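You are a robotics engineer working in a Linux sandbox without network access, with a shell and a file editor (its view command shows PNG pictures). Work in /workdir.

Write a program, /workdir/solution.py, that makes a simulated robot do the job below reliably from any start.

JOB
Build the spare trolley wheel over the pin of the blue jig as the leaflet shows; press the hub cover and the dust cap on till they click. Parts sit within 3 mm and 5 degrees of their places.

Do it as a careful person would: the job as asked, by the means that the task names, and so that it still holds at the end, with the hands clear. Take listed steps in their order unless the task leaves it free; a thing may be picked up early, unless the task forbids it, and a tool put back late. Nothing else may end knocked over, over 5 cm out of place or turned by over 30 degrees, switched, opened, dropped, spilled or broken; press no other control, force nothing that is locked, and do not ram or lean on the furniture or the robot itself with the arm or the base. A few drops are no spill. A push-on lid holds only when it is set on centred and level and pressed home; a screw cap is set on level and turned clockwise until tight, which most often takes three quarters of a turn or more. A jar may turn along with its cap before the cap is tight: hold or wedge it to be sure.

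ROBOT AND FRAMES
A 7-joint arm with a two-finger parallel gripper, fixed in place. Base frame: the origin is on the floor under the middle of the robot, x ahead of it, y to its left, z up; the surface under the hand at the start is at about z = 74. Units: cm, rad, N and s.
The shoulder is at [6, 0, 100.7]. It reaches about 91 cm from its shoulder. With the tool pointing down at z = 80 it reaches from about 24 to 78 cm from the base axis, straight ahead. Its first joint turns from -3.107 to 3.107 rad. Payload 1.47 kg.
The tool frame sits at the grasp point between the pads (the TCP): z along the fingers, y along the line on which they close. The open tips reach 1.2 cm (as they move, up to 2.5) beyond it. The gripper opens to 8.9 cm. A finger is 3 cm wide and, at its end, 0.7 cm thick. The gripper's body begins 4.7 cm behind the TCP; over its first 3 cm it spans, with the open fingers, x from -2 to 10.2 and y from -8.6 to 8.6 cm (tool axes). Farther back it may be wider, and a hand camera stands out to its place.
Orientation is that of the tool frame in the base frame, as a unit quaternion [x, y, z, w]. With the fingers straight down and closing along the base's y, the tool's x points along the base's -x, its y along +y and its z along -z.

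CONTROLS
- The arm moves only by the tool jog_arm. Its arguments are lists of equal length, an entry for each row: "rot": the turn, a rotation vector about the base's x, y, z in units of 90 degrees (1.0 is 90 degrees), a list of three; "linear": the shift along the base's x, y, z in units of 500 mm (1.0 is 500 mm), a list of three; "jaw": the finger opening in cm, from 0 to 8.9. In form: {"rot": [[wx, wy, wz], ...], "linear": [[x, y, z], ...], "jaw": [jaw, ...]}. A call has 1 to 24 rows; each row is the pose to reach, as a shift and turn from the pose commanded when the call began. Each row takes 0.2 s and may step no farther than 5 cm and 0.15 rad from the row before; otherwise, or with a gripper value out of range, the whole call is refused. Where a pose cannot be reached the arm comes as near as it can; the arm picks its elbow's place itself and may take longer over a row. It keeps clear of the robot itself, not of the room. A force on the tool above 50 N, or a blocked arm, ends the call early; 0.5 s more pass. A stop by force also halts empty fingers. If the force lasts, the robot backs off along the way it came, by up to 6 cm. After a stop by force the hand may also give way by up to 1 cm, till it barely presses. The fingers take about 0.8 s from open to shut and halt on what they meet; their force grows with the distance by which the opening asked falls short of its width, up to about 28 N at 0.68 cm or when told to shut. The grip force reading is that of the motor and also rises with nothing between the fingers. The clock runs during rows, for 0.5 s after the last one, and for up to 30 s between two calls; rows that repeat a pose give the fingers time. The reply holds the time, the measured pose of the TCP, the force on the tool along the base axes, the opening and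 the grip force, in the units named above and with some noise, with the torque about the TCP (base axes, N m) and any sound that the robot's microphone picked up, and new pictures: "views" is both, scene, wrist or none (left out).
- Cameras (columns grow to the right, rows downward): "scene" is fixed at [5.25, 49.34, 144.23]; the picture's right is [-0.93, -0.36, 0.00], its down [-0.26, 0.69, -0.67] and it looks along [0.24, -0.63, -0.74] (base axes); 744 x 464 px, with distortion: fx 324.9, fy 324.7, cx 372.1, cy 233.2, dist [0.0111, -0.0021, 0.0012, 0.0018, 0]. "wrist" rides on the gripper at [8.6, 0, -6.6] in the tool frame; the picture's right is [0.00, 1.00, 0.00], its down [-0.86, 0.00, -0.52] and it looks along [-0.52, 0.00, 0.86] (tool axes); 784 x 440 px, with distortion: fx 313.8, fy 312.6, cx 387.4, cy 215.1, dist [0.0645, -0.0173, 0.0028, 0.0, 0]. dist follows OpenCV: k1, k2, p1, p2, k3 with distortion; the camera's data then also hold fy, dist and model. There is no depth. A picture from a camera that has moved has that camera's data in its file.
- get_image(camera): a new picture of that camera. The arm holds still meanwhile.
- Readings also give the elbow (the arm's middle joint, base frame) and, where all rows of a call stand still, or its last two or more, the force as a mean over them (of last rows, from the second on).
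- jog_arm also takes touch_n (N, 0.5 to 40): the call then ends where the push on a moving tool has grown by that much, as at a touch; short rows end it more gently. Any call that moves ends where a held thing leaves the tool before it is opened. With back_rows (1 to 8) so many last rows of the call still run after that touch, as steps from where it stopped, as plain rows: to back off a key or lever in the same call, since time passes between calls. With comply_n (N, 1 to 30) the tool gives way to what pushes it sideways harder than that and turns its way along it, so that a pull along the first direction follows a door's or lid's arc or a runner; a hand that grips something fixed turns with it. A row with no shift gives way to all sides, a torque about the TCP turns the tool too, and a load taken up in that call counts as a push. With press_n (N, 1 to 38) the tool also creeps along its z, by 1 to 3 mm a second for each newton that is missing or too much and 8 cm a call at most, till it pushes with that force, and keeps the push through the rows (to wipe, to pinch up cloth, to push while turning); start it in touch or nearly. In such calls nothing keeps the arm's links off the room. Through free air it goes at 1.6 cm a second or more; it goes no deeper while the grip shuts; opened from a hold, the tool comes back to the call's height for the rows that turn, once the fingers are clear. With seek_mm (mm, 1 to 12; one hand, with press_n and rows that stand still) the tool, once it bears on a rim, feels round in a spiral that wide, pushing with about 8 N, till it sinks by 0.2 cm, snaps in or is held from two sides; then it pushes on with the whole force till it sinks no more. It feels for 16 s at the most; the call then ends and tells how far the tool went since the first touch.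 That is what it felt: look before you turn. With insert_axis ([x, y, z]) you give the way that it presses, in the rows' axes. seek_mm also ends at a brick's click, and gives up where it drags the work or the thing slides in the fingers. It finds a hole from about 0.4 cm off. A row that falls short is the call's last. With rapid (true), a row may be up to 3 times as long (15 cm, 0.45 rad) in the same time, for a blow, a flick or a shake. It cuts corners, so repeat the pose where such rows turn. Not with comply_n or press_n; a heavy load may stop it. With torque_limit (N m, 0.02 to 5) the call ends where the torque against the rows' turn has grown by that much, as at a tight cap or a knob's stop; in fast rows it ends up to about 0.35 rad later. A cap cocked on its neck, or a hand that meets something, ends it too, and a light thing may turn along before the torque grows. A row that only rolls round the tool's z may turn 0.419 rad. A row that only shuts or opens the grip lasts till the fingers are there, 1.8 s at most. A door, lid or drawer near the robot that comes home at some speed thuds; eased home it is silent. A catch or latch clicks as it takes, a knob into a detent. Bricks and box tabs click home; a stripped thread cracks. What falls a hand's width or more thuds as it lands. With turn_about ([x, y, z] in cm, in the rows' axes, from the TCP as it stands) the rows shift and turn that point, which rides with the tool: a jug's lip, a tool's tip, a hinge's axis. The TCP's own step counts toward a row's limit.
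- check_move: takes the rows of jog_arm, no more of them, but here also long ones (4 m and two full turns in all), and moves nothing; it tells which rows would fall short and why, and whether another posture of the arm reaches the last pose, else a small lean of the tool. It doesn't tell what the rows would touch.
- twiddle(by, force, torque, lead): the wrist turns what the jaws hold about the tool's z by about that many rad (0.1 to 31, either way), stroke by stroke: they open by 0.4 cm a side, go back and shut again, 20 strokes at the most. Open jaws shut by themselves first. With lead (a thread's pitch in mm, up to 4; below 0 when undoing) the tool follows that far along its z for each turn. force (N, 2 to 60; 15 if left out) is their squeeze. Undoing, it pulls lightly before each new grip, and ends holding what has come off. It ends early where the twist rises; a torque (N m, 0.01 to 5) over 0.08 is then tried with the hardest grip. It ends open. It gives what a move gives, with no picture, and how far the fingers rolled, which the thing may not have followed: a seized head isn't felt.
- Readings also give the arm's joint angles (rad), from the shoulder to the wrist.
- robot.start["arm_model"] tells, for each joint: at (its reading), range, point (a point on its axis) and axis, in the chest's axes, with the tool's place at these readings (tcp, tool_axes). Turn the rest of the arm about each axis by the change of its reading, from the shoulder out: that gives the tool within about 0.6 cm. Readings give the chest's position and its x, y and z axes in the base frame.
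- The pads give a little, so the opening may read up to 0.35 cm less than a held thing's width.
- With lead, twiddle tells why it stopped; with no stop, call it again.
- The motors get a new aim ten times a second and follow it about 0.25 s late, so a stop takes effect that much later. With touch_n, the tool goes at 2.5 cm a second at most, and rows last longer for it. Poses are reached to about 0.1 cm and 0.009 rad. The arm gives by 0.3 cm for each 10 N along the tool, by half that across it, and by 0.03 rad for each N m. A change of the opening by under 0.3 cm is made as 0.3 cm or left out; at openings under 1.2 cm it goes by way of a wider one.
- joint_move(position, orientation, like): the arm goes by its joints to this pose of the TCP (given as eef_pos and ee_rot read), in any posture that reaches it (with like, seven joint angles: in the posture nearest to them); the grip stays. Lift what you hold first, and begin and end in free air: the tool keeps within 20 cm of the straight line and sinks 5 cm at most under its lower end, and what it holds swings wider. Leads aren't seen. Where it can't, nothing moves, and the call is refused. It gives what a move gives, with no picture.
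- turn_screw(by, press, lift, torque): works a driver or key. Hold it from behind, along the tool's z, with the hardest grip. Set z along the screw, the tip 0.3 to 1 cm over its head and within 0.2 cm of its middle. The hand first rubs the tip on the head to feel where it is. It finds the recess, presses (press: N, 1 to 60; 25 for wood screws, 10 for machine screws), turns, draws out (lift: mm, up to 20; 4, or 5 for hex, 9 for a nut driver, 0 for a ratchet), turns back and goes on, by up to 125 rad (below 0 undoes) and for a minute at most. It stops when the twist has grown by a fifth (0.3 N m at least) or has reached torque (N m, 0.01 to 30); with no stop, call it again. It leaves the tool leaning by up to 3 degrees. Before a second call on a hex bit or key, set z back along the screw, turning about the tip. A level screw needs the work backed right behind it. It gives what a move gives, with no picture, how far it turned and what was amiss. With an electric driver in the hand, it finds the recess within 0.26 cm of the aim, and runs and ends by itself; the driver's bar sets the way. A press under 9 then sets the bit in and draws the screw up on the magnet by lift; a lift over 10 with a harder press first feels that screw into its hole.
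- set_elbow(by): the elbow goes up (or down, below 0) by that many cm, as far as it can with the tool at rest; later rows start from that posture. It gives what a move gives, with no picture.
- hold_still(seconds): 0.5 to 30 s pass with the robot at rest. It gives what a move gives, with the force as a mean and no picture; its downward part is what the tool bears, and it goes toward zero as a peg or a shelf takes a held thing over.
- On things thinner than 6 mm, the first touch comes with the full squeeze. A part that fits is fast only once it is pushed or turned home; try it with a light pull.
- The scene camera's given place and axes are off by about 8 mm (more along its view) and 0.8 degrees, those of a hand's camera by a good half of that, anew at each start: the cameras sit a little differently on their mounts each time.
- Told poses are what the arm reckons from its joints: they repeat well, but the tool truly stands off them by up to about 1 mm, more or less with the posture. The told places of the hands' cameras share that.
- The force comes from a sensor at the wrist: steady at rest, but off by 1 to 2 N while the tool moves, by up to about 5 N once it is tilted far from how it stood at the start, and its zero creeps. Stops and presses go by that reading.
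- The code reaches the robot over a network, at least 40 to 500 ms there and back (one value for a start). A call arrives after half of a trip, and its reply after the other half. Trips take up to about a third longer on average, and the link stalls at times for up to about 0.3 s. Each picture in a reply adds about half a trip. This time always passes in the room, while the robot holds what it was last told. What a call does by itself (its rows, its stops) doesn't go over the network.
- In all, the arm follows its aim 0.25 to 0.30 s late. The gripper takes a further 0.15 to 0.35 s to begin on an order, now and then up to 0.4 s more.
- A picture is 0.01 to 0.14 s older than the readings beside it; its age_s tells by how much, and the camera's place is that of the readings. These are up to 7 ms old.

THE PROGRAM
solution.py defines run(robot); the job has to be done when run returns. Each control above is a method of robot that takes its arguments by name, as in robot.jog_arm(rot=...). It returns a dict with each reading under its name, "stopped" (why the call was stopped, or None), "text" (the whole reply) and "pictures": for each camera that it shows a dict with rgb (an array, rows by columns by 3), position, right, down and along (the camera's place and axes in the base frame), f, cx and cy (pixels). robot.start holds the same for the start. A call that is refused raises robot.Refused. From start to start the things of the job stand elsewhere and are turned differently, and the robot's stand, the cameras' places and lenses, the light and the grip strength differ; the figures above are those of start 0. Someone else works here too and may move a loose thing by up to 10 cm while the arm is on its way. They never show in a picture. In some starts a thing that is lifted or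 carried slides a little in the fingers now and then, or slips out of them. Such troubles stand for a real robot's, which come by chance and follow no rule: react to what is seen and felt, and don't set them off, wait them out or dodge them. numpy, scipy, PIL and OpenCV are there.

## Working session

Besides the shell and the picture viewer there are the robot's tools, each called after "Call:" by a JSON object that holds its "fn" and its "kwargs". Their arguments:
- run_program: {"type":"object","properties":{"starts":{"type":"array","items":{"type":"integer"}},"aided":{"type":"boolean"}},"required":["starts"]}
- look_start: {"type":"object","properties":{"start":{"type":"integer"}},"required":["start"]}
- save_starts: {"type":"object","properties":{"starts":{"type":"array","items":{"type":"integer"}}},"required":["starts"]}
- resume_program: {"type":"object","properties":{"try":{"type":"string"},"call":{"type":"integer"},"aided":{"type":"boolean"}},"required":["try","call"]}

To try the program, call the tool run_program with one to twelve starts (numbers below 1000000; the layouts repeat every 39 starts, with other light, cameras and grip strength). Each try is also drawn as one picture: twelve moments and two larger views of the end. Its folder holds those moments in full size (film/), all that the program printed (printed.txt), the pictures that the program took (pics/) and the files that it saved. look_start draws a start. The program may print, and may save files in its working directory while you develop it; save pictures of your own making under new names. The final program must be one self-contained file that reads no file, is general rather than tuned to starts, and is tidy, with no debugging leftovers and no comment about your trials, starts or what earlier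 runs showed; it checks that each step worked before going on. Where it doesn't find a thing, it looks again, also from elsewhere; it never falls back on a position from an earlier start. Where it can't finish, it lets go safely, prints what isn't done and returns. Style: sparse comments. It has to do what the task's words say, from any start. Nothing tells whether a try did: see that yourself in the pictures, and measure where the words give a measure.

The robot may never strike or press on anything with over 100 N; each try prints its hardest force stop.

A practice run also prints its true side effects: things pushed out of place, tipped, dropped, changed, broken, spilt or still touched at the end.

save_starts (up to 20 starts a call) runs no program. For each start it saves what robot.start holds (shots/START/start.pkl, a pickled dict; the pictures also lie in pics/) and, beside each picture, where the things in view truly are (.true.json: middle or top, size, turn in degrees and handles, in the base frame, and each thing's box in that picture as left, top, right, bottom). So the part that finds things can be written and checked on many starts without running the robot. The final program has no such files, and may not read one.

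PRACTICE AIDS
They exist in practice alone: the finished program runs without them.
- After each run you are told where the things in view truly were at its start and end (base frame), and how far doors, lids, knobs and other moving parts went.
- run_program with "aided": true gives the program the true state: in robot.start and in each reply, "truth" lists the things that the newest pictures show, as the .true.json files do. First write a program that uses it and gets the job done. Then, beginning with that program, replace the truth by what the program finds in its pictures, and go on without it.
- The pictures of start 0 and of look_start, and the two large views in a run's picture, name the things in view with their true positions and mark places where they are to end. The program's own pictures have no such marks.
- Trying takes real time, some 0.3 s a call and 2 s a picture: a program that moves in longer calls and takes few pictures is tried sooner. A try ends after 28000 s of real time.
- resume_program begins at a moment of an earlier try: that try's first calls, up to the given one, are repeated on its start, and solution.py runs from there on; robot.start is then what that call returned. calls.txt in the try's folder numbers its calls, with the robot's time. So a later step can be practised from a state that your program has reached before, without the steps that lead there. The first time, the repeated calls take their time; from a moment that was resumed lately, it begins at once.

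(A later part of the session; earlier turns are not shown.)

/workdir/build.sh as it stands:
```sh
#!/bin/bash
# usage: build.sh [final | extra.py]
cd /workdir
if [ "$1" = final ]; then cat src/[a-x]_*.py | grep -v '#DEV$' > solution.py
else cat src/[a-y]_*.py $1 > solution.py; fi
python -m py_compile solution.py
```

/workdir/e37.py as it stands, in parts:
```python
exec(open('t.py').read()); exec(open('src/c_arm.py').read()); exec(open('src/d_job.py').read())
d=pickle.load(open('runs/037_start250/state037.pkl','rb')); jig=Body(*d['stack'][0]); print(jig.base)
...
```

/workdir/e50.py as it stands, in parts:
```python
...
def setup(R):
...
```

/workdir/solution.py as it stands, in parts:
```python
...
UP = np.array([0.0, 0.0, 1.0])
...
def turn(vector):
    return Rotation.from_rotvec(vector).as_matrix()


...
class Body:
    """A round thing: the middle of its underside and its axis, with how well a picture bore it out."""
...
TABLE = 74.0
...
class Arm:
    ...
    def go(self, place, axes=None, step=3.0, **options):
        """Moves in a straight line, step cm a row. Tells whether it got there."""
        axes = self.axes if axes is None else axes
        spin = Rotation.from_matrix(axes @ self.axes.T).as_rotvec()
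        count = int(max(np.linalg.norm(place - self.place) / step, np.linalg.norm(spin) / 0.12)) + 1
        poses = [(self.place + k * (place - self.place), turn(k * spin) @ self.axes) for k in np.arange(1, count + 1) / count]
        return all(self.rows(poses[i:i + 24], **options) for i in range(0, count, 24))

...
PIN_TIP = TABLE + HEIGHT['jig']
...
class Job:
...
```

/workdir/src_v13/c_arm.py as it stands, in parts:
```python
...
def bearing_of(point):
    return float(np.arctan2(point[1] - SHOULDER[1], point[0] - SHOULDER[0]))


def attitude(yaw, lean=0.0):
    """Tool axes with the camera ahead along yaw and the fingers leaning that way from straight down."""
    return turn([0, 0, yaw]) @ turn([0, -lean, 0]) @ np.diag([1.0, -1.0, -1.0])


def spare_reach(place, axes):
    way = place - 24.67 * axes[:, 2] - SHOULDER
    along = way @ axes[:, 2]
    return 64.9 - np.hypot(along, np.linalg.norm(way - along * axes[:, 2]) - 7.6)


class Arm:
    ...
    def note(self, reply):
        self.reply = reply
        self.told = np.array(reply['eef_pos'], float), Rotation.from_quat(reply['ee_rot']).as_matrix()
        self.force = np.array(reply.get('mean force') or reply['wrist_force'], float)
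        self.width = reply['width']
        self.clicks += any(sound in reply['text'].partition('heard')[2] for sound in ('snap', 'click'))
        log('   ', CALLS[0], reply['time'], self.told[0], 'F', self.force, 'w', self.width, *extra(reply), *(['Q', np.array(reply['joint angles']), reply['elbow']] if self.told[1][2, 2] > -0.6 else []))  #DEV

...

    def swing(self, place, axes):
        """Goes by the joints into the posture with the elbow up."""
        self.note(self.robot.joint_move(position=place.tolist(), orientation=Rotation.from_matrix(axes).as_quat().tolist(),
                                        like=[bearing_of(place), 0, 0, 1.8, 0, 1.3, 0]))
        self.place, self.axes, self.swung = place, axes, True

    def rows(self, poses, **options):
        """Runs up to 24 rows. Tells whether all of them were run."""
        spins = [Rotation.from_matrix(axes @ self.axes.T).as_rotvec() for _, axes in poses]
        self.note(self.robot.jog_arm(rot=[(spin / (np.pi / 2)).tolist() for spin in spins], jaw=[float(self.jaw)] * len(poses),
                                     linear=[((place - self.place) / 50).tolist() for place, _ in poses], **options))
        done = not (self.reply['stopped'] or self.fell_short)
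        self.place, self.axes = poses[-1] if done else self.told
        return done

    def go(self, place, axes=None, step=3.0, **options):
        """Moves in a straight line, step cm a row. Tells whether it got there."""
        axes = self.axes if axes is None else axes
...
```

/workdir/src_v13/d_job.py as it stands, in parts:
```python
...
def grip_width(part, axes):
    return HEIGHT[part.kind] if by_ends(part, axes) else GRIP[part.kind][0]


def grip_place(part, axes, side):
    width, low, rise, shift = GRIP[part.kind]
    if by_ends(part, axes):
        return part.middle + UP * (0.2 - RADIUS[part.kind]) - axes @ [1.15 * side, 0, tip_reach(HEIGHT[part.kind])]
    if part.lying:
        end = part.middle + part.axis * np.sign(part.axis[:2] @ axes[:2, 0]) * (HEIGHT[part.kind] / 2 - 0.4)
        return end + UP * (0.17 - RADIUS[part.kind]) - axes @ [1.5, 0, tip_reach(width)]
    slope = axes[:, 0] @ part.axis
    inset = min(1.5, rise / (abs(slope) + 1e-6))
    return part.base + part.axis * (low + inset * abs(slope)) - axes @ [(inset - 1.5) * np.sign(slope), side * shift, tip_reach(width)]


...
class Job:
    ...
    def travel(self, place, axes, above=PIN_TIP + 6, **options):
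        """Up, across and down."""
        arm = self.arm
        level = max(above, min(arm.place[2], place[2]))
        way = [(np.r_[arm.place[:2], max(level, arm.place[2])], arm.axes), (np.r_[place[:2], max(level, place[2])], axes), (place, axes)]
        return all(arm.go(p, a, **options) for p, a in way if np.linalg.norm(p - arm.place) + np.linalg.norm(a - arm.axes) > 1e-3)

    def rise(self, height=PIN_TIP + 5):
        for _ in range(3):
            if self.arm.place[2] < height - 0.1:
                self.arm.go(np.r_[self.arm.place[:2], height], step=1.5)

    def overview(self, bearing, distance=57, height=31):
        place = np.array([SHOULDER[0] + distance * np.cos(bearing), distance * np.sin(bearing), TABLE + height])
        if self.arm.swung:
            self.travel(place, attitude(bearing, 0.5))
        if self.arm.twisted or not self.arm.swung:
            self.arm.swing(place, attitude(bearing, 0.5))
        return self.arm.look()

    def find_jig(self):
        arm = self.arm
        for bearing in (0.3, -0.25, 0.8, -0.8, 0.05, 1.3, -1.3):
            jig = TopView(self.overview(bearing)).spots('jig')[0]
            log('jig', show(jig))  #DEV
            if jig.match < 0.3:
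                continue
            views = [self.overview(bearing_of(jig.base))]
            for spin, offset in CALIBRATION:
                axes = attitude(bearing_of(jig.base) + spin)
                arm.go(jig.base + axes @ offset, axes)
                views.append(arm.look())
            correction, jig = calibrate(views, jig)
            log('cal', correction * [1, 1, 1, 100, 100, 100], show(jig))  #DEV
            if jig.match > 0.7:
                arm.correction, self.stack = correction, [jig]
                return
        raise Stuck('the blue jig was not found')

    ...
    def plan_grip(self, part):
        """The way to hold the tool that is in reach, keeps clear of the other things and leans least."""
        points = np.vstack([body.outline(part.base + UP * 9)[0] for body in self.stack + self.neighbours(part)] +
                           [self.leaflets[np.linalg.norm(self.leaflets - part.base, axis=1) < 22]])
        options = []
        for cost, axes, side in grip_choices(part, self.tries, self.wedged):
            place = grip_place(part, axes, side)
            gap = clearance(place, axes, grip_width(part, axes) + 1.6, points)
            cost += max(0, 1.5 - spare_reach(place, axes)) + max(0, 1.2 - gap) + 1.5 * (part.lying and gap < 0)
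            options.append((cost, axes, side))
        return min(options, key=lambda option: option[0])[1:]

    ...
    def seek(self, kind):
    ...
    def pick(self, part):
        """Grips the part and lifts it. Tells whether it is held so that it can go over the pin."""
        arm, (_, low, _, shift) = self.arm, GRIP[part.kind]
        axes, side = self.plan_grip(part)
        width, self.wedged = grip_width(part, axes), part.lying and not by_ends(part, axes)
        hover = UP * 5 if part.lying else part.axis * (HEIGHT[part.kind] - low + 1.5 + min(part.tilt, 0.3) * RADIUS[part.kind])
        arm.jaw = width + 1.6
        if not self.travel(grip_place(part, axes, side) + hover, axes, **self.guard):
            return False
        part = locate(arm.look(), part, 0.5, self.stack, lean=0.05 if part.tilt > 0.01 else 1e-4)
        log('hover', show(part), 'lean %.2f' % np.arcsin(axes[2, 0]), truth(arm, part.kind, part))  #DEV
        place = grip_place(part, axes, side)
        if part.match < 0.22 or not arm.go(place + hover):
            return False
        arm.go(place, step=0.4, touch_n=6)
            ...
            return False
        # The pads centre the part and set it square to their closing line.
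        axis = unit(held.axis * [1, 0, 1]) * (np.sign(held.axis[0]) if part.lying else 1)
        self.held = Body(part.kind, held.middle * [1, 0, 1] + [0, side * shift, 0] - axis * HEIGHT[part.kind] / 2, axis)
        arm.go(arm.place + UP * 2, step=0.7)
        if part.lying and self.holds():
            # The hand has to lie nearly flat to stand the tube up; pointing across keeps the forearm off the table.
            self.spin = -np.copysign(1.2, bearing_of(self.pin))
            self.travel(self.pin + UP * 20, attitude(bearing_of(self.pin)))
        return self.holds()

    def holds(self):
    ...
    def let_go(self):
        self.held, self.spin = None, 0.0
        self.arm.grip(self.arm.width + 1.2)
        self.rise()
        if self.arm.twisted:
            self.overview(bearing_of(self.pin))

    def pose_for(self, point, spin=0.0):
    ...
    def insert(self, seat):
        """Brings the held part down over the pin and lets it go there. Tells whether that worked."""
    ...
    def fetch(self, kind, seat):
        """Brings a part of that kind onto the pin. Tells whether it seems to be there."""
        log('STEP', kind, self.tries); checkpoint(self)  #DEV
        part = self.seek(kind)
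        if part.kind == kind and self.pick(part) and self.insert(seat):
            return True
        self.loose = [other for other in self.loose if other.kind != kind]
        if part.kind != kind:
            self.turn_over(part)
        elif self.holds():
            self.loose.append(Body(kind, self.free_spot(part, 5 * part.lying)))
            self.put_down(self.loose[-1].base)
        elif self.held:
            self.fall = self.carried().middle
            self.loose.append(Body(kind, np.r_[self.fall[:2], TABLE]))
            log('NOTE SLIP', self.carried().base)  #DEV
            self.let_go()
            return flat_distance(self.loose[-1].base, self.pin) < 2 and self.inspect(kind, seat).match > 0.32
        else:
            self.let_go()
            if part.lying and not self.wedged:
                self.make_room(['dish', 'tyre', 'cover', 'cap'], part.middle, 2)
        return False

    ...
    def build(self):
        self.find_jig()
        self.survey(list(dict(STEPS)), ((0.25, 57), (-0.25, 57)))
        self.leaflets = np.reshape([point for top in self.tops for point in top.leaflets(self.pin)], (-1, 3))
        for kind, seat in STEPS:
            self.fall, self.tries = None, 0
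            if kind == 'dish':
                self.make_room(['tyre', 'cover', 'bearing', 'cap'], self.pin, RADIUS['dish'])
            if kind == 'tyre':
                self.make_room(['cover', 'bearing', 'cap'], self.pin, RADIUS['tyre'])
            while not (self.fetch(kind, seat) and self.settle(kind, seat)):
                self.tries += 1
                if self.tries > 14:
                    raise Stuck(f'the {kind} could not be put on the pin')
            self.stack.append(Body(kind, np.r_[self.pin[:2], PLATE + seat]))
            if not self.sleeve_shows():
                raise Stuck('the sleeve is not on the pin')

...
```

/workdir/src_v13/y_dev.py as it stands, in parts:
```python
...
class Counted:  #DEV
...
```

```bash
cd /workdir && cat kin.py; cat e50.py; cat lg.sh; ls /tmp/chk | head -50
```

```text
import numpy as np, pickle
from scipy.spatial.transform import Rotation as R
def fk(m,q,chest=np.array([0,0,100.7]),links=False):
    Rm=np.eye(3); t=np.zeros(3); pts=[]
    for i in range(7):
        a=np.array(m['axis'][i]); a=a/np.linalg.norm(a); p=np.array(m['point'][i])
        pts.append(Rm@p+t+chest)
        Ri=R.from_rotvec(a*(q[i]-m['at'][i])).as_matrix()
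        t=t+Rm@(p-Ri@p); Rm=Rm@Ri
    P=Rm@np.array(m['tcp'])+t+chest; O=Rm@np.array(m['tool_axes']).T
    return (P,O,pts) if links else (P,O)
if __name__=='__main__':
    np.set_printoptions(precision=3,suppress=True)
    for s in range(39):
        d=pickle.load(open(f'shots/{s}/start.pkl','rb'))
        m=d['arm_model']
        print(s,d['chest position'],d['joint angles'],d['ee_rot'],m['point'][0], fk(m,np.zeros(7))[0])
    P,O,pts=fk(m,np.zeros(7),links=True); print(P,O,np.array(pts))
    import json
    for s in range(39):
        T={}
        for c in ('scene','wrist'):
            for t in json.load(open(f'shots/{s}/pics/000_{c}.true.json'))['things']:
                T[(t['name'],tuple(t['centre']))]=t
        print(s,[(k[0].split()[-1],round(np.hypot(k[1][0]-6,k[1][1]))) for k in T if k[0] in ['axle sleeve','ball bearing','spacer tube','hub dish','wheel tyre','hub cover','dust cap'] and np.hypot(k[1][0]-6,k[1][1])>69])
import glob, json, os, pickle, sys
from solution import *
def pic(f):
    d=json.load(open(f[:-4]+'.json')); d['rgb']=cv2.imread(f)[...,::-1].copy()
    for k in ('position','right','down','along'): d[k]=np.array(d[k],float)
    return d
def mount(R):
    p=pic(R+'/pics/000_wrist.png')
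    cam=np.array([[0,1,0],[-0.857,0,-0.515],[-0.515,0,0.857]]).T
    return cam, np.array([8.6,0,-6.6])
def setup(R):
    c='/tmp/chk/'+os.path.basename(R)+'.pkl'
    if not os.path.exists(c):
        fs=sorted(glob.glob(R+'/pics/*_wrist.png'))[1:13]; m=mount(R)
        V=[View(pic(f),m,np.zeros(6),8.9) for f in fs]
        i=[k for k,v in enumerate(V) if v.tool_axes[2,2]<-0.99][0]
        jig=TopView(V[i-1]).spots('jig')[0]
        cor,jig=calibrate(V[i-1:i+7],jig)
        pickle.dump((cor,jig.base),open(c,'wb'))
    cor,b=pickle.load(open(c,'rb'))
    return cor,Body('jig',b)
def inspects(R):
    cor,jig=setup(R); m=mount(R)
    for f in sorted(glob.glob(R+'/pics/*_wrist.png'))[11:]:
        d=json.load(open(f[:-4]+'.json'))
        if abs(d['position'][2]-93.6)<0.3 and abs(np.linalg.norm(np.array(d['position'][:2])-jig.base[:2])-8.6)<0.4 and abs(d['along'][2]+0.857)<0.02:
            v=View(pic(f),m,cor,8.9)
            if flat_distance(v.tool,jig.base)<0.6: yield os.path.basename(f)[:3],v,jig
def brass(view,pin):
    t=np.linspace(0,2*np.pi,24)[:,None]
    ring=np.r_[pin[:2],PLATE+5.05]+0.52*np.c_[np.cos(t),np.sin(t),0*t]
    return view.colour(view.sample(view.rgb,view.project(ring)))
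if __name__=='__main__':
    for R in sorted(glob.glob('runs/049*')+glob.glob('runs/050*')):
        print(R[5:],' '.join('%.2f'%likeness(brass(v,j.base),'brass').mean() for n,v,j in inspects(R)),flush=True)
#!/bin/bash
# condensed log
grep -vE "^ +[0-9]+ [0-9.]+ \[.*w [0-9.]+$|^  picture|force on the tool changed" runs/$1/log.txt | sed 's/; the commanded pose.*//; s/ax \[-\?0\. \+-\?0\.\] //g; s/  */ /g' | cut -c1-260
037_start247.pkl
037_start249.pkl
037_start260.pkl
037_start261.pkl
037_start266.pkl
037_start269.pkl
037_start278.pkl
037_start279.pkl
037_start289.pkl
040_start302.pkl
040_start303.pkl
047_start318.pkl
047_start319.pkl
047_start321.pkl
047_start322.pkl
047_start323.pkl
049_start400.pkl
049_start401.pkl
049_start402.pkl
049_start403.pkl
049_start404.pkl
049_start405.pkl
049_start406.pkl
049_start407.pkl
049_start408.pkl
049_start409.pkl
049_start410.pkl
049_start411.pkl
050_start412.pkl
050_start413.pkl
050_start414.pkl
050_start415.pkl
050_start416.pkl
050_start417.pkl
050_start418.pkl
050_start419.pkl
050_start420.pkl
050_start421.pkl
050_start422.pkl
050_start423.pkl
054_start418.pkl
054_start424.pkl
054_start425.pkl
054_start426.pkl
054_start427.pkl
054_start428.pkl
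054_start429.pkl
054_start430.pkl
054_start431.pkl
054_start432.pkl
```

```bash
cd /workdir && cp solution.py sol_v13.py && python -c "
from e50 import *
c,j=setup('runs/055_start439'); print(c.tolist(), j.base.tolist())" && cat > x15.py <<'EOF'


def run(robot):
    print(robot.start['text'])
    robot = Counted(robot)
    robot.start = dict(robot.start, pictures=robot.get_image(camera='wrist')['pictures'])
    robot.get_image(camera='scene')
    job = Job(robot); arm = job.arm; arm.swung = True; arm.jaw = 0
    arm.go(arm.place + UP * 2, step=0.7); print(arm.reply['text'])
    arm.go(np.r_[arm.place[:2], PIN_TIP + 6]); print(arm.reply['text'])
    robot.get_image(camera='scene')
EOF
./build.sh x15.py
```

```text
[-0.3437476583960139, -0.24532116061949374, 0.33143559290782676, -0.008812153939080565, 0.0115813753720086, 0.0005805993933476324] [60.49999519548098, 10.962702219331089, 74.0]
```

Call:
{"fn": "resume_program", "kwargs": {"try": "055_start439", "call": 69}}

```text
start 439: the program ran to its end; ended at 130 s after 5 calls; force stops 0; side effects: wheel sleeve is still touched; picture: runs/056_start439/film.png
truly, at the start (base frame, cm): axle sleeve middle [65.8, 4.0, 77.7], turned -98.0 degrees; ball bearing middle [78.0, 12.9, 74.5], turned 3.0 degrees; spacer tube middle [59.8, 1.9, 75.3], turned -151.0 degrees; hub dish middle [71.2, 23.1, 75.5], turned -87.0 degrees; wheel tyre middle [50.0, 29.6, 75.2], turned -170.0 degrees; ball bearing middle [69.6, 12.2, 74.5], turned 110.0 degrees; hub cover middle [47.0, 11.7, 75.3], turned -129.0 degrees; dust cap middle [57.5, -5.2, 74.6], turned -46.0 degrees; retaining ring middle [53.0, 43.3, 74.6], turned 90.0 degrees; retaining ring middle [52.5, 50.5, 74.6], turned 90.0 degrees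; retaining ring middle [60.2, 43.0, 74.6], turned 90.0 degrees; retaining ring middle [59.8, 50.3, 74.6], turned 90.0 degrees
truly, at the end (base frame, cm): axle sleeve middle [53.3, 7.5, 84.3], turned -56.0 degrees; ball bearing middle [78.0, 12.9, 74.5], turned 3.0 degrees; spacer tube middle [59.8, 1.9, 75.3], turned -151.0 degrees; hub dish middle [71.2, 23.1, 75.5], turned -87.0 degrees; wheel tyre middle [50.0, 29.6, 75.2], turned -170.0 degrees; ball bearing middle [69.6, 12.2, 74.5], turned 110.0 degrees; hub cover middle [47.5, 11.2, 75.3], turned -129.0 degrees; dust cap middle [57.5, -5.2, 74.6], turned -46.0 degrees; peg block middle [65.8, 4.0, 75.3], turned -98.0 degrees; cable carton middle [49.5, -20.8, 74.8], turned -93.0 degrees; ink carton middle [36.0, -20.6, 74.9], turned -86.0 degrees; flat brown box left back ear middle [52.0, -28.9, 74.1], turned to 0.0 degrees (shut 90.0, open 0.0); flat brown box left side middle [42.8, -28.8, 74.1], turned to 0.0 degrees (shut 90.0, open 0.0); retaining ring middle [53.0, 43.3, 74.6], turned 90.0 degrees; retaining ring middle [60.2, 43.0, 74.6], turned 90.0 degrees; flat brown box left lid wing middle [61.0, -29.9, 74.1], turned to 0.0 degrees (shut 90.0, open 0.0)
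truly, parts that move: flat brown box left back ear turns from 90 (shut) to 0 (open) degrees: 0 at the start, 0 to 0 on the way, 0 at the end; flat brown box left lid wing turns from 90 (shut) to 0 (open) degrees: 0 at the start, 0 to 0 on the way, 0 at the end; flat brown box left side turns from 90 (shut) to 0 (open) degrees: 0 at the start, 0 to 0 on the way, 0 at the end; flat brown box left front ear turns from 90 (shut) to 0 (open) degrees: -0 at the start, -0 to -0 on the way, -0 at the end
time: 126.9
eef_pos: [51.92, 6.56, 77.2]
ee_rot: [-0.293, 0.93, 0.069, 0.213]
wrist_force: [0.0, -0.1, 3.7]
mean force: [-0.11, -0.2, 4.16]
wrist_torque: [0.08, 0.07, 0.03]
width: 1.17
grip_force: 27.7
joint angles: [1.974, -0.693, -2.108, 2.419, -1.447, 0.218, -2.679]
elbow: [18.31, -17.41, 121.5]
joints allow a turn about the tool's z of: [6.283, -0.349]
chest position: [-0.0, -0.0, 100.7]
chest axes: [[1.0, 0.0, 0.0001], [0.0, 1.0, 0.0], [-0.0001, 0.0, 1.0]]
time: 128.5
eef_pos: [51.84, 6.54, 79.01]
ee_rot: [-0.292, 0.93, 0.068, 0.213]
wrist_force: [-0.1, -0.2, 0.0]
wrist_torque: [0.02, 0.0, 0.01]
width: 1.17
grip_force: 27.7
joint angles: [1.904, -0.654, -2.021, 2.452, -1.323, 0.236, -2.772]
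elbow: [16.88, -17.0, 122.51]
joints allow a turn about the tool's z of: [6.283, -0.349]
chest position: [0.01, -0.0, 100.7]
chest axes: [[1.0, 0.0, 0.0], [0.0, 1.0, 0.0], [0.0, 0.0, 1.0]]
time: 129.7
eef_pos: [51.87, 6.55, 86.86]
ee_rot: [-0.292, 0.93, 0.068, 0.213]
wrist_force: [0.0, 0.1, -0.4]
wrist_torque: [0.0, -0.02, 0.0]
width: 1.17
grip_force: 27.4
joint angles: [1.573, -0.73, -1.573, 2.484, -1.065, 0.492, -2.964]
elbow: [11.3, -19.49, 122.52]
joints allow a turn about the tool's z of: [6.283, -0.175]
chest position: [0.01, -0.0, 100.7]
chest axes: [[1.0, 0.0, 0.0], [0.0, 1.0, 0.0], [0.0, 0.0, 1.0]]
```

```bash
cd /workdir && python - <<'EOF'
import re
p='src/c_arm.py'; s=open(p).read()
old=s[s.index("    def swing(self"):s.index("    def rows(self")]
new='''    def swing(self, place, axes):
        """Goes by the joints into the posture with the elbow up."""
        self.swung = True
        for _ in range(4):
            try:
                self.note(self.robot.joint_move(position=place.tolist(), orientation=Rotation.from_matrix(axes).as_quat().tolist(),
                                                like=[bearing_of(place), 0, 0, 1.8, 0, 1.3, 0]))
                self.place, self.axes = place, axes
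                return
            except self.robot.Refused:
                # There are more ways from higher up, and with the wrist off its stop.
                log('NOTE refused', self.reply['joint angles'])  #DEV
                self.go(np.r_[self.place[:2], TABLE + 28])
                self.go(self.place, self.axes @ turn([0, 0, -0.6 * self.reply['joint angles'][6]]))
                self.go(np.r_[self.place[:2], TABLE + 28])

'''
s=s.replace(old,new)
s=s.replace('''def spare_reach(''','''def spin_of(place, axes):
    """How far the hand is turned from having its camera on the side away from the shoulder."""
    return np.angle((1j * axes[0, 1] - axes[1, 1]) * np.exp(-1j * bearing_of(place)))


def spare_reach(''')
open(p,'w').write(s)
p='src/d_job.py'; s=open(p).read()
s=s.replace('''(place, axes)]
        return all(arm.go(p, a''','''(place, axes)]
        if abs(spin_of(place, axes) - spin_of(arm.place, arm.axes)) > 2.95:
            # The shorter way round leads past the wrist's stop.
            way.insert(1, (way[0][0], attitude(bearing_of(arm.place))))
        return all(arm.go(p, a''')
s=s.replace('''        self.rise()
        if self.arm.twisted:
            self.overview(bearing_of(self.pin))
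''','''        self.rise()
        self.untwist()
''')
s=s.replace('''    def find_jig(self):''','''    def untwist(self):
        if self.arm.twisted:
            self.overview(bearing_of(self.pin))

    def find_jig(self):''')
s=s.replace('''            self.travel(self.pin + UP * 20, attitude(bearing_of(self.pin)))
''','''            self.travel(self.pin + UP * 20, attitude(bearing_of(self.pin)))
            self.untwist()
''')
open(p,'w').write(s)
EOF
cat > x15.py <<'EOF'


def run(robot):
    robot = Counted(robot)
    robot.start = dict(robot.start, pictures=robot.get_image(camera='wrist')['pictures'])
    job = Job(robot); arm = job.arm; arm.swung = True; arm.jaw = 0
    job.stack = [Body('jig', [60.5, 10.96, 74.0], match=1)]
    print(arm.reply['joint angles'], arm.told[0], spin_of(*arm.told))
    job.untwist()
    print(arm.reply['joint angles'], arm.told[0], arm.width)
EOF
./build.sh x15.py; python -c "
from solution import *
p=np.array([50,20,80.])
print([round(spin_of(p,attitude(bearing_of(p)+s,l)),2) for s,l in ((0,0),(1,.4),(-2.8,-.4),(1.2,1.5))])"; rm -f log.txt
```

```text
[np.float64(0.0), np.float64(1.0), np.float64(-2.8), np.float64(1.2)]
```

Call:
{"fn": "resume_program", "kwargs": {"try": "055_start439", "call": 75}}

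```text
start 439: the program ran to its end; ended at 144 s after 8 calls; force stops 0; side effects: wheel sleeve is still touched; picture: runs/057_start439/film.png
truly, at the start (base frame, cm): axle sleeve middle [65.8, 4.0, 77.7], turned -98.0 degrees; ball bearing middle [78.0, 12.9, 74.5], turned 3.0 degrees; spacer tube middle [59.8, 1.9, 75.3], turned -151.0 degrees; hub dish middle [71.2, 23.1, 75.5], turned -87.0 degrees; wheel tyre middle [50.0, 29.6, 75.2], turned -170.0 degrees; ball bearing middle [69.6, 12.2, 74.5], turned 110.0 degrees; hub cover middle [47.0, 11.7, 75.3], turned -129.0 degrees; dust cap middle [57.5, -5.2, 74.6], turned -46.0 degrees; retaining ring middle [53.0, 43.3, 74.6], turned 90.0 degrees; retaining ring middle [52.5, 50.5, 74.6], turned 90.0 degrees; retaining ring middle [60.2, 43.0, 74.6], turned 90.0 degrees; retaining ring middle [59.8, 50.3, 74.6], turned 90.0 degrees
truly, at the end (base frame, cm): axle sleeve middle [63.1, 11.5, 101.9], turned 62.0 degrees; ball bearing middle [78.0, 12.9, 74.5], turned 3.0 degrees; spacer tube middle [59.8, 1.9, 75.3], turned -151.0 degrees; hub dish middle [71.2, 23.1, 75.5], turned -87.0 degrees; wheel tyre middle [50.0, 29.6, 75.2], turned -170.0 degrees; ball bearing middle [69.6, 12.2, 74.5], turned 110.0 degrees; hub cover middle [47.5, 11.2, 75.3], turned -129.0 degrees; dust cap middle [57.5, -5.2, 74.6], turned -46.0 degrees; peg block middle [65.8, 4.0, 75.3], turned -98.0 degrees; wheel leaflet middle [92.3, 17.2, 87.3], turned -90.0 degrees; retaining ring middle [60.2, 43.0, 74.6], turned 90.0 degrees; thumb nut middle [67.2, 43.2, 74.8], turned 90.0 degrees; retaining ring middle [53.0, 43.3, 74.6], turned 90.0 degrees
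truly, parts that move: flat brown box left back ear turns from 90 (shut) to 0 (open) degrees: 0 at the start, 0 to 0 on the way, 0 at the end; flat brown box left side turns from 90 (shut) to 0 (open) degrees: 0 at the start, 0 to 0 on the way, 0 at the end
[1.74, -1.566, -1.374, 2.36, -1.543, 1.328, -3.06] [52.74  7.3  87.62] -2.421479249311842
[0.26, -0.038, -0.063, 2.039, 0.003, 0.641, -0.005] [ 61.89  11.22 104.94] 1.17
```

```bash
cd /workdir && cut -c1-330 runs/057_start439/log.txt; ./build.sh
```

```text
    1 133.4 [52.74  7.3  87.62] F [ 0.1 -0.5  0.1] w 1.17 out of reach, approached as far as the arm can: row 1 (row 1: joint 7 at its end (1 is at the shoulder); short by 1.0 cm and 0.122 rad)
    2 134.5 [52.74  7.3  87.62] F [ 0.  -0.6  0. ] w 1.17 out of reach, approached as far as the arm can: row 1 (row 1: joint 7 at its end (1 is at the shoulder); short by 1.0 cm and 0.122 rad)
NOTE refused [1.74, -1.566, -1.374, 2.36, -1.543, 1.328, -3.06]
    4 136.4 [ 52.74   7.39 102.04] F [ 0.2 -0.4  0. ] w 1.17
    5 140.3 [ 52.74   7.31 101.97] F [ 0.2 -0.4  0.2] w 1.17
    6 141.2 [ 52.72   7.3  101.93] F [ 0.   -0.33 -0.06] w 1.17
    7 144.2 [ 61.89  11.22 104.94] F [0.2 0.  0.3] w 1.17
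  picture 0
```

Call:
{"fn": "run_program", "kwargs": {"starts": [439], "aided": true}}

```text
start 439: the program ran to its end; ended at 405 s after 258 calls; force stops 0; side effects: none; picture: runs/058_start439/film.png
truly, at the start (base frame, cm): axle sleeve middle [65.8, 4.0, 77.7], turned -98.0 degrees; ball bearing middle [78.0, 12.9, 74.5], turned 3.0 degrees; spacer tube middle [59.8, 1.9, 75.3], turned -151.0 degrees; hub dish middle [71.2, 23.1, 75.5], turned -87.0 degrees; wheel tyre middle [50.0, 29.6, 75.2], turned -170.0 degrees; ball bearing middle [69.6, 12.2, 74.5], turned 110.0 degrees; hub cover middle [47.0, 11.7, 75.3], turned -129.0 degrees; dust cap middle [57.5, -5.2, 74.6], turned -46.0 degrees; retaining ring middle [53.0, 43.3, 74.6], turned 90.0 degrees; retaining ring middle [52.5, 50.5, 74.6], turned 90.0 degrees; retaining ring middle [60.2, 43.0, 74.6], turned 90.0 degrees; retaining ring middle [59.8, 50.3, 74.6], turned 90.0 degrees
truly, at the end (base frame, cm): axle sleeve middle [60.5, 11.0, 77.8], turned -88.0 degrees; ball bearing middle [60.5, 11.0, 79.3], turned 18.0 degrees; wheel tyre middle [60.4, 11.0, 77.1], turned 167.0 degrees; hub cover middle [60.4, 11.0, 78.5], turned -133.0 degrees; dust cap middle [60.4, 11.0, 79.6], turned -25.0 degrees; peg block middle [65.8, 4.0, 75.3], turned -98.0 degrees; wheel leaflet middle [92.3, 17.2, 87.3], turned -90.0 degrees; retaining ring middle [60.2, 43.0, 74.6], turned 90.0 degrees; thumb nut middle [67.2, 43.2, 74.8], turned 90.0 degrees; retaining ring middle [53.0, 43.3, 74.6], turned 90.0 degrees; cable carton middle [49.5, -20.8, 74.8], turned -93.0 degrees; thumb nut middle [74.0, 42.8, 74.8], turned 90.0 degrees
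truly, parts that move: flat brown box left back ear turns from 90 (shut) to 0 (open) degrees: 0 at the start, 0 to 0 on the way, 0 at the end; flat brown box left lid wing turns from 90 (shut) to 0 (open) degrees: 0 at the start, 0 to 0 on the way, 0 at the end; flat brown box left side turns from 90 (shut) to 0 (open) degrees: 0 at the start, 0 to 0 on the way, 0 at the end; flat brown box left front ear turns from 90 (shut) to 0 (open) degrees: -0 at the start, -0 to -0 on the way, -0 at the end; flat brown box lid turns from 90 (shut) to 0 (open) degrees: -0 at the start, -0 to -0 on the way, -0 at the end
The wheel is built.
```

```bash
cd /workdir && ./lg.sh 058_start439 | head -90
```

```text
jig jig [60.52 11. 74. ] m 0.44
cal [-0.35 -0.24 0.33 -0.86 1.19 0.06] jig [60.5 10.96 74. ] m 1.00
loose cap [58. -5.] 0.82; dish [71. 23.] 0.80; tyre [50. 30.] 0.76; bearing [70. 12.] 0.72; bearing [78. 13.] 0.71; spacer [60. 2.] 0.69; cover [47. 12.] 0.61; sleeve [66. 4.] 0.60; bearing [75. 50.] 0.31; spacer [75. 48.] 0.25; tyre [52. 28.] 0.22; cover [89.
STEP sleeve 0
close 0.54 sleeve [65.78 3.93 75.19] m 0.81
close 0.29 sleeve [62.61 2.43 75.2 ] ax [ 0. -0.] m 0.31
hover sleeve [65.75 3.9 75.18] m 0.71 lean -0.00 ('TRUE', ([65.8, 4.0, 77.7], 0, -98.0))
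sight sleeve [58.9 10.65 83.06] ax [-0.2 -0.1] m 0.00 | sleeve [58.88 10.64 83.06] m 0.70 [58.88 10.64 85.6 ] ('TRUE', ([58.9, 10.7, 85.6], 0, -91.0))
lowered to -0.02
inspect sleeve [60.48 10.98 75.21] ax [ 0.2 -0.2] m 0.81 level 0.01 unc 0.09 ('TRUE', ([60.5, 11.0, 77.7], 0, -91.0))
STEP bearing 0
close 0.56 bearing [78.04 12.81 74. ] m 0.90
close 0.35 bearing [69.59 12.11 74. ] m 0.66
close 0.28 bearing [58.14 0.72 74. ] m 0.19
hover bearing [69.54 12.15 74. ] m 0.67 lean 0.00 ('TRUE', ([69.6, 12.2, 74.5], 0, 110.0))
sight bearing [57.88 10.42 82.95] ax [ 0.4 -0.3] m 0.00 | bearing [57.88 10.43 82.94] ax [-0.1 -0.5] m 0.78 [57.88 10.42 83.44] ('TRUE', ([57.9, 10.5, 83.5], 0, 111.0))
NOTE turn 4.92
NOTE turn 4.92
NOTE turn 4.93
lowered to -0.0
inspect bearing [60.5 10.96 75.23] ax [-0.4 -0.2] m 0.78 level 0.03 unc 0.00 ('TRUE', ([60.5, 11.0, 75.7], 0, 132.0))
STEP spacer 0
close 0.45 spacer [59.8 1.83 74. ] ax [ 0. -0.] m 0.66
close 0.22 spacer [ 47.73 -19.58 74. ] m 0.30
hover spacer [59.77 1.83 73.99] ax [ 0. -0.] m 0.56 lean -0.00 ('TRUE', ([59.8, 1.9, 75.3], 0, -151.0))
sight spacer [58.6 10.61 82.96] ax [0.3 0.1] m 0.00 | spacer [58.6 10.62 82.93] ax [0.2 0. ] m 0.58 [58.6 10.62 84.22] ('TRUE', ([58.7, 10.7, 84.3], 0, -142.0))
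lowered to 0.97
inspect spacer [60.58 10.97 76.18] ax [-2.4 -1.2] m 0.66 level 0.98 unc 0.16 ('TRUE', ([60.6, 11.0, 77.5], 0, -142.0))
loose dish [71. 23.] 0.80; spacer [75. 48.] 0.25; cap [58. -5.] 0.83; tyre [50. 30.] 0.78; bearing [78. 13.] 0.72; cover [47. 11.] 0.66; bearing [75. 51.] 0.31; bearing [67. 43.] 0.26;
STEP dish 0
close 0.55 dish [71.22 23.03 74. ] m 0.74
hover dish [71.55 23.14 74. ] m 0.03 lean 0.10 ('TRUE', ([70.8, 16.8, 75.5], 0, -87.0))
STEP dish 1
loose spacer [75. 48.] 0.25; cap [58. -5.] 0.83; tyre [50. 30.] 0.78; bearing [78. 13.] 0.72; cover [47. 11.] 0.66; bearing [75. 51.] 0.31; bearing [67. 43.] 0.26; dish [71. 17.] 0.80;
close 0.45 dish [70.8 16.62 73.98] m 0.71
close 0.2 dish [70.8 16.62 73.98] m 0.71
hover dish [70.79 16.6 73.99] ax [ 0. -0.] m 0.75 lean 0.05 ('TRUE', ([70.8, 16.6, 75.5], 0, -87.0))
sight dish [55.52 9.92 82.93] ax [0.2 0.1] m 0.00 | dish [55.53 9.92 82.94] ax [0.2 0.2] m 0.75 [55.53 9.92 84.44] ('TRUE', ([55.5, 10.0, 84.5], 0, -136.0))
lowered to -0.0
inspect dish [60.51 10.98 75.21] ax [0.1 0.1] m 0.71 level 0.01 unc 0.12 ('TRUE', ([60.5, 11.0, 76.7], 0, -136.0))
loose spacer [75. 48.] 0.25; tyre [50. 30.] 0.78; cap [58. -5.] 0.82; bearing [78. 13.] 0.70; cover [47. 11.] 0.66; bearing [75. 50.] 0.28; bearing [67. 43.] 0.26;
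STEP tyre 0
close 0.6 tyre [50.08 29.59 74.01] m 0.71
hover tyre [50.08 29.59 74.05] m 0.62 lean 0.00 ('TRUE', ([50.0, 29.6, 75.2], 0, -170.0))
sight tyre [55.5 9.97 83.02] ax [-0.1 0.2] m 0.00 | tyre [55.48 9.99 83.04] ax [-0.2 0.1] m 0.56 [55.47 9.99 84.27] ('TRUE', ([55.4, 10.0, 84.2], 0, 166.0))
lowered to 0.74
inspect tyre [60.46 11.01 75.98] ax [-0. -0.1] m 0.65 level 0.78 unc 0.08 ('TRUE', ([60.4, 11.0, 77.1], 0, 166.0))
STEP cover 0
close 0.61 cover [46.99 11.71 74.04] ax [ 0. -0.] m 0.77
hover cover [47.01 11.7 74.07] ax [ 0. -0.] m 0.59 lean -0.00 ('TRUE', ([47.0, 11.7, 75.3], 0, -129.0))
sight cover [55.6 9.89 82.98] ax [ 0.2 -0.1] m 0.00 | cover [55.62 9.88 82.95] ax [0.3 0. ] m 0.59 [55.62 9.88 84.25] ('TRUE', ([55.6, 9.9, 84.2], 0, -133.0))
lowered to 2.18
inspect cover [60.51 11. 77.44] m 0.55 level 2.24 unc 0.07 ('TRUE', ([60.5, 11.0, 78.7], 0, -133.0))
 192 314.7 [60.51 10.97 80.94] F [-2.75 0.01 14.35] w 5.43 heard: snap
pressed True 1.93 [-2.75 0.01 14.35]
 193 315.7 [60.27 10.8 82.98] F [ 0.4 0.1 -0.1] w 5.04 stopped in row 3: the held thing left the tool
inspect cover [60.47 10.97 77.35] ax [-0.2 -0.1] m 0.57 level 2.15 unc 0.07 ('TRUE', ([60.4, 11.0, 78.5], 0, -133.0))
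STEP bearing 0
close 0.31 bearing [78.02 12.82 74. ] m 0.61
hover bearing [78. 12.83 73.99] m 0.68 lean 0.25 ('TRUE', ([78.0, 12.9, 74.5], 0, 3.0))
sight bearing [57.89 10.47 83.02] ax [-0.1 0.1] m 0.00 | bearing [57.9 10.47 83.03] ax [-0.5 0.1] m 0.80 [57.9 10.47 83.53] ('TRUE', ([57.9, 10.5, 83.5], 0, 4.0))
NOTE turn 4.92
NOTE turn 4.89
lowered to 4.54
inspect bearing [60.5 10.97 78.84] ax [0.1 0.2] m 0.81 level 3.64 unc 0.18 ('TRUE', ([60.5, 11.0, 79.3], 0, 18.0))
STEP cap 0
close 0.7 cap [57.52 -5.28 74. ] ax [ 0. -0.] m 0.74
hover cap [57.53 -5.28 73.99] ax [ 0. -0.] m 0.74 lean -0.00 ('TRUE', ([57.5, -5.2, 74.6], 0, -46.0))
sight cap [56.98 10.22 83.04] ax [ 0.1 -0.3] m 0.00 | cap [57. 10.22 82.98] ax [0.6 0.1] m 0.67 [57.01 10.22 83.64] ('TRUE', ([57.0, 10.3, 83.7], 0, -29.0))
lowered to 4.41
inspect cap [60.46 10.98 79.09] ax [ 0. -0.1] m 0.90 level 3.89 unc 0.04 ('TRUE', ([60.4, 11.0, 79.7], 0, -25.0))
 252 397.8 [60.53 10.92 82.71] F [-2.76 -1.75 19.06] w 2.43 heard: snap
pressed True 3.7 [-2.76 -1.75 19.06]
inspect cap [60.45 10.99 78.99] ax [ 0. -0.1] m 0.85 level 3.79 unc 0.05 ('TRUE', ([60.4, 11.0, 79.6], 0, -25.0))
```

```bash
cd /workdir && cat > x16.py <<'EOF'


def run(robot):
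    robot = Counted(robot)
    robot.start = dict(robot.start, pictures=robot.get_image(camera='wrist')['pictures'])
    job = Job(robot); arm = job.arm; arm.swung = True
    def known():
        arm.correction = np.array([-0.3437476583960139, -0.24532116061949374, 0.33143559290782676, -0.008812153939080565, 0.0115813753720086, 0.0005805993993476324])
        job.stack = [Body('jig', [60.5, 10.96, 74.0], match=1)]
    job.find_jig = known
    for action in (job.build, job.withdraw):
        try:
            action()
        except (Stuck, robot.Refused) as trouble:
            job.undone.append(str(trouble))
    print(job.undone, len(job.stack))
EOF
./build.sh x16.py
```

```text
(no output)
```

Call:
{"fn": "resume_program", "kwargs": {"try": "055_start439", "call": 41, "aided": true}}

```text
start 439: the program ran to its end; ended at 660 s after 329 calls; force stops 0; side effects: none; picture: runs/059_start439/film.png
truly, at the start (base frame, cm): axle sleeve middle [65.8, 4.0, 77.7], turned -98.0 degrees; ball bearing middle [78.0, 12.9, 74.5], turned 3.0 degrees; spacer tube middle [59.8, 1.9, 75.3], turned -151.0 degrees; hub dish middle [71.2, 23.1, 75.5], turned -87.0 degrees; wheel tyre middle [50.0, 29.6, 75.2], turned -170.0 degrees; ball bearing middle [69.6, 12.2, 74.5], turned 110.0 degrees; hub cover middle [47.0, 11.7, 75.3], turned -129.0 degrees; dust cap middle [57.5, -5.2, 74.6], turned -46.0 degrees; retaining ring middle [53.0, 43.3, 74.6], turned 90.0 degrees; retaining ring middle [52.5, 50.5, 74.6], turned 90.0 degrees; retaining ring middle [60.2, 43.0, 74.6], turned 90.0 degrees; retaining ring middle [59.8, 50.3, 74.6], turned 90.0 degrees
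truly, at the end (base frame, cm): axle sleeve middle [60.5, 11.0, 77.7], turned 87.0 degrees; ball bearing middle [60.4, 11.0, 79.4], turned 9.0 degrees; wheel tyre middle [60.4, 11.0, 77.1], turned 166.0 degrees; hub cover middle [60.4, 11.0, 78.5], turned -129.0 degrees; dust cap middle [60.4, 11.0, 79.6], turned -31.0 degrees; peg block middle [65.8, 4.0, 75.3], turned -98.0 degrees; wheel leaflet middle [92.3, 17.2, 87.3], turned -90.0 degrees; retaining ring middle [60.2, 43.0, 74.6], turned 90.0 degrees; thumb nut middle [67.2, 43.2, 74.8], turned 90.0 degrees; retaining ring middle [53.0, 43.3, 74.6], turned 90.0 degrees; cable carton middle [49.5, -20.8, 74.8], turned -93.0 degrees; thumb nut middle [74.0, 42.8, 74.8], turned 90.0 degrees
truly, parts that move: flat brown box left back ear turns from 90 (shut) to 0 (open) degrees: 0 at the start, 0 to 0 on the way, 0 at the end; flat brown box left lid wing turns from 90 (shut) to 0 (open) degrees: 0 at the start, 0 to 0 on the way, 0 at the end; flat brown box left side turns from 90 (shut) to 0 (open) degrees: 0 at the start, 0 to 0 on the way, 0 at the end; flat brown box left front ear turns from 90 (shut) to 0 (open) degrees: -0 at the start, -0 to -0 on the way, -0 at the end; flat brown box lid turns from 90 (shut) to 0 (open) degrees: -0 at the start, -0 to -0 on the way, -0 at the end
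[] 9
```

```bash
cd /workdir && ./lg.sh 059_start439 | awk '/STEP bearing/{exit} {print}' | cut -c1-220
```

```text
loose cap [58. -5.] 0.81; dish [71. 23.] 0.79; tyre [50. 30.] 0.76; bearing [70. 12.] 0.71; bearing [78. 13.] 0.69; spacer [60. 2.] 0.65; cover [47. 12.] 0.61; spacer [74. 50.] 0.31; spacer [73. 48.] 0.23; spacer [ 53. -
STEP sleeve 0
loose cap [58. -5.] 0.81; dish [71. 23.] 0.79; tyre [50. 30.] 0.76; bearing [70. 12.] 0.71; bearing [78. 13.] 0.69; spacer [60. 2.] 0.65; cover [47. 12.] 0.61; spacer [74. 50.] 0.31; spacer [73. 48.] 0.23; spacer [ 53. -
close 0.4 sleeve [51.34 6.09 74.59] ax [47.1 32.7] m 0.76
fallen sleeve [51.32 6.09 74.59] ax [47.1 32.7] m 0.75 [53.41 7.54 74.59] 90 ('TRUE', ([53.4, 7.6, 74.6], 90, -55.0))
hover sleeve [51.38 6.15 74.57] ax [47.1 32.6] m 0.69 lean -0.45 ('TRUE', ([53.4, 7.6, 74.6], 90, -55.0))
STEP sleeve 2
loose cap [58. -5.] 0.81; dish [71. 23.] 0.79; tyre [50. 30.] 0.76; bearing [70. 12.] 0.71; bearing [78. 13.] 0.69; spacer [60. 2.] 0.65; cover [47. 12.] 0.61; spacer [74. 50.] 0.31; spacer [73. 48.] 0.23; spacer [ 53. -
close 0.22 sleeve [59.46 3.58 74. ] m 0.20
close 0.44 sleeve [51.33 6.14 74.59] ax [47. 32.7] m 0.79
fallen sleeve [51.35 6.14 74.59] ax [46.9 33. ] m 0.77 [53.43 7.6 74.59] 90 ('TRUE', ([53.4, 7.6, 74.6], 90, -55.0))
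hover sleeve [51.38 6.14 74.58] ax [47.1 32.6] m 0.68 lean -0.45 ('TRUE', ([53.4, 7.6, 74.6], 90, -55.0))
STEP sleeve 4
loose cap [58. -5.] 0.81; dish [71. 23.] 0.79; tyre [50. 30.] 0.76; bearing [70. 12.] 0.71; bearing [78. 13.] 0.69; spacer [60. 2.] 0.65; cover [47. 12.] 0.61; spacer [74. 50.] 0.31; spacer [73. 48.] 0.23; spacer [ 53. -
close 0.48 sleeve [51.34 6.11 74.6 ] ax [47.1 32.6] m 0.78
fallen sleeve [51.34 6.1 74.6 ] ax [47.3 32.3] m 0.76 [53.44 7.53 74.6 ] 90 ('TRUE', ([53.4, 7.6, 74.6], 90, -55.0))
hover sleeve [51.36 6.11 74.59] ax [47.1 32.6] m 0.70 lean -0.45 ('TRUE', ([53.4, 7.6, 74.6], 90, -55.0))
 58 203.8 [58.07 12.47 88.77] F [ 0.7 -1. 0. ] w 0.0 heard: thud stopped in row 12: the held thing left the tool
NOTE SLIP [58.89 10.93 83.95]
inspect sleeve [60.52 10.95 79.41] ax [-0.5 0.3] m 0.11 level 4.21 unc 0.76 ('TRUE', ([54.8, 6.2, 74.6], 90, -43.0))
STEP sleeve 6
close 0.2 sleeve [60.07 2.93 74. ] m 0.22
close 0.27 sleeve [53.11 4.36 74.59] ax [39.1 41.9] m 0.73
fallen sleeve [53.12 4.38 74.59] ax [39.3 41.7] m 0.76 [54.86 6.23 74.59] 90 ('TRUE', ([54.8, 6.2, 74.6], 90, -43.0))
hover sleeve [53.11 4.33 74.58] ax [39.1 41.9] m 0.58 lean -0.45 ('TRUE', ([54.8, 6.2, 74.6], 90, -43.0))
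 75 239.9 [57.58 12.7 87.45] F [ 1.3 -0.9 -0.2] w 1.2 Q [ 1.23 0.55 -0.68 2.03 -0.99 1.02 2.31] [15.5, 16.59, 123.52]
sight sleeve [58.88 10.63 83.05] ax [0. 0.2] m 0.00 | sleeve [58.9 10.62 83.02] ax [-0.6 0.6] m 0.57 [58.87 10.65 85.56] ('TRUE', ([58.9, 10.7, 85.6], 0, 86.0))
 77 241.2 [59.19 13. 87.38] F [ 1.4 -0.8 -0.1] w 1.2 Q [ 1.19 0.59 -0.67 1.97 -0.95 1. 2.26] [16.4, 17.1, 122.71]
 78 243.6 [59.19 12.96 85.06] F [ 0.8 -1. 0. ] w 1.2 Q [ 1.17 0.64 -0.66 1.96 -0.95 0.97 2.3 ] [17.09, 18.0, 121.6]
 79 244.5 [59.18 12.96 85.07] F [ 0.6 -1. 0. ] w 1.2 Q [ 1.17 0.64 -0.66 1.96 -0.95 0.97 2.3 ] [17.09, 18.0, 121.6]
 80 245.4 [59.18 12.96 85.07] F [ 0.6 -1. 0.1] w 1.2 Q [ 1.17 0.64 -0.66 1.96 -0.95 0.97 2.3 ] [17.09, 18.0, 121.6]
 81 246.2 [59.18 13.09 85.08] F [ 1. -1.1 0.5] w 1.2 Q [ 1.17 0.65 -0.65 1.96 -0.95 0.98 2.3 ] [17.08, 18.1, 121.59]
 82 251.6 [59.21 13.03 82.18] F [ 1.2 -0.7 -0.1] w 1.2 Q [ 1.15 0.71 -0.64 1.94 -0.94 0.94 2.34] [18.01, 19.2, 120.1]
lowered to -0.0
 84 258.3 [59.24 13.04 79.66] F [ 1.12 -1.47 0.64] w 2.4 Q [ 1.13 0.78 -0.62 1.93 -0.93 0.91 2.37] [18.72, 20.11, 118.6]
 85 260.0 [59.15 13.06 86.04] F [ 0.8 -0.8 -0.2] w 2.4 Q [ 1.18 0.62 -0.66 1.96 -0.95 0.99 2.28] [16.8, 17.59, 122.1]
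inspect sleeve [60.48 11. 75.12] ax [0.2 0.1] m 0.72 level -0.08 unc 0.13 ('TRUE', ([60.5, 11.0, 77.7], 0, 85.0))
```

```bash
cd /workdir && grep -n -A9 "^hover sleeve" runs/059_start439/log.txt | cut -c1-200 | head -60
```

```text
22:hover sleeve [51.38  6.15 74.57] ax [47.1 32.6] m 0.69 lean -0.45 ('TRUE', ([53.4, 7.6, 74.6], 90, -55.0))
23-    17 100.3 [51.89  6.5  82.01] F [-0.2  0.   0.3] w 2.79
24-    18 103.9 [51.98  6.47 77.31] F [-0.1 -0.4  1.5] w 2.79 stopped in row 13: the force on the tool changed by as much as was asked; the commanded pose now lies on the row's line, as far along as t
25-    19 105.4 [51.84  6.58 82.05] F [-0.1  0.   0.1] w 2.79
26-    20 106.6 [51.86  6.59 82.05] F [ 0.   -0.08  0.03] w 3.99
27-    21 107.8 [51.85  6.55 85.96] F [ 0.  -0.2  0.2] w 3.99
28-STEP sleeve 2
29-    22 108.7 [51.84  6.6  86.95] F [ 0.  -0.3  0.1] w 3.99
30-    23 113.5 [ 54.63  -4.9  104.99] F [ 0.2 -0.3  0.4] w 3.99
31-  picture 7
--
46:hover sleeve [51.38  6.14 74.58] ax [47.1 32.6] m 0.68 lean -0.45 ('TRUE', ([53.4, 7.6, 74.6], 90, -55.0))
47-    35 145.3 [51.89  6.53 82.06] F [ 0.2 -0.1  0.3] w 2.79
48-    36 148.9 [51.93  6.56 77.3 ] F [ 0.1 -0.3  0.8] w 2.79 stopped in row 13: the force on the tool changed by as much as was asked; the commanded pose now lies on the row's line, as far along as t
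49-    37 150.5 [51.82  6.49 82.01] F [ 0.1 -0.5  0.1] w 2.79
50-    38 152.0 [51.83  6.49 82.01] F [ 0.15 -0.49  0.07] w 3.99
51-    39 153.2 [51.83  6.5  86.  ] F [ 0.2 -0.2  0.1] w 3.99
52-STEP sleeve 4
53-    40 154.1 [51.82  6.52 87.02] F [ 0.1 -0.1  0. ] w 3.99
54-    41 159.0 [ 54.63  -5.   105.02] F [ 0.1 -0.8  0.2] w 3.99
55-  picture 12
--
68:hover sleeve [51.36  6.11 74.59] ax [47.1 32.6] m 0.70 lean -0.45 ('TRUE', ([53.4, 7.6, 74.6], 90, -55.0))
69-    52 188.2 [51.78  6.47 82.06] F [-0.1 -0.3  0.1] w 2.76
70-    53 191.5 [51.95  6.46 77.3 ] F [ 1.  -1.7  5.2] w 2.76
71-    54 192.9 [51.89  6.54 77.21] F [ 0.21 -0.78  3.91] w 1.17
72-    55 194.2 [51.79  6.5  79.02] F [ 0.2 -0.4 -0.1] w 1.17
73-    56 195.4 [51.77  6.46 87.03] F [ 0.4 -0.3  0. ] w 1.17
74-    57 200.7 [60.43 10.97 94.  ] F [ 0.4 -0.3 -0.1] w 1.17
75-    58 203.8 [58.07 12.47 88.77] F [ 0.7 -1.   0. ] w 0.0 heard: thud stopped in row 12: the held thing left the tool; the commanded pose is now the measured one
76-NOTE SLIP [58.89 10.93 83.95]
77-    59 205.0 [58.07 12.43 88.77] F [ 0.86 -0.95  0.19] w 1.2
--
92:hover sleeve [53.11  4.33 74.58] ax [39.1 41.9] m 0.58 lean -0.45 ('TRUE', ([54.8, 6.2, 74.6], 90, -43.0))
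93-    69 224.2 [53.56  4.87 82.1 ] F [ 0.3 -0.4  0.3] w 2.85
94-    70 227.5 [53.58  4.82 77.02] F [ 0.3 -0.2  0.4] w 2.85
95-    71 228.9 [53.59  4.81 77.04] F [ 0.26 -0.17  0.42] w 1.2
96-    72 230.2 [53.53  4.73 79.03] F [ 0.4 -0.4 -0.1] w 1.2
97-    73 231.4 [53.53  4.75 87.03] F [ 0.3 -0.2  0.2] w 1.2
98-    74 236.5 [60.48 10.93 94.05] F [ 0.2 -0.5 -0.2] w 1.2
99-    75 239.9 [57.58 12.7  87.45] F [ 1.3 -0.9 -0.2] w 1.2 Q [ 1.23  0.55 -0.68  2.03 -0.99  1.02  2.31] [15.5, 16.59, 123.52]
100-  picture 21
101-sight sleeve [58.88 10.63 83.05] ax [0.  0.2] m 0.00 | sleeve [58.9  10.62 83.02] ax [-0.6  0.6] m 0.57 [58.87 10.65 85.56] ('TRUE', ([58.9, 10.7, 85.6], 0, 86.0))
```

```bash
cd /workdir && python - <<'EOF'
p='src/d_job.py'; s=open(p).read()
def rep(a,b):
    global s
    assert s.count(a)==1,a
    s=s.replace(a,b)
rep('''def grip_place(part''','''def opening_for(part, axes):
    return grip_width(part, axes) + (1.1 if part.lying else 1.6)


def grip_place(part''')
rep("grip_width(part, axes) + 1.6, points)","opening_for(part, axes), points)")
rep("arm.jaw = width + 1.6","arm.jaw = opening_for(part, axes)")
rep('''        part = self.seek(kind)
        if part.kind == kind''','''        part, was_wedged = self.seek(kind), self.wedged
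        if part.kind == kind''')
rep("if part.lying and not self.wedged:","if part.lying and (was_wedged or not self.wedged):")
rep("if self.tries > 14:","if self.tries > 20:")
open(p,'w').write(s)
EOF
./build.sh x16.py
```

```text
(no output)
```

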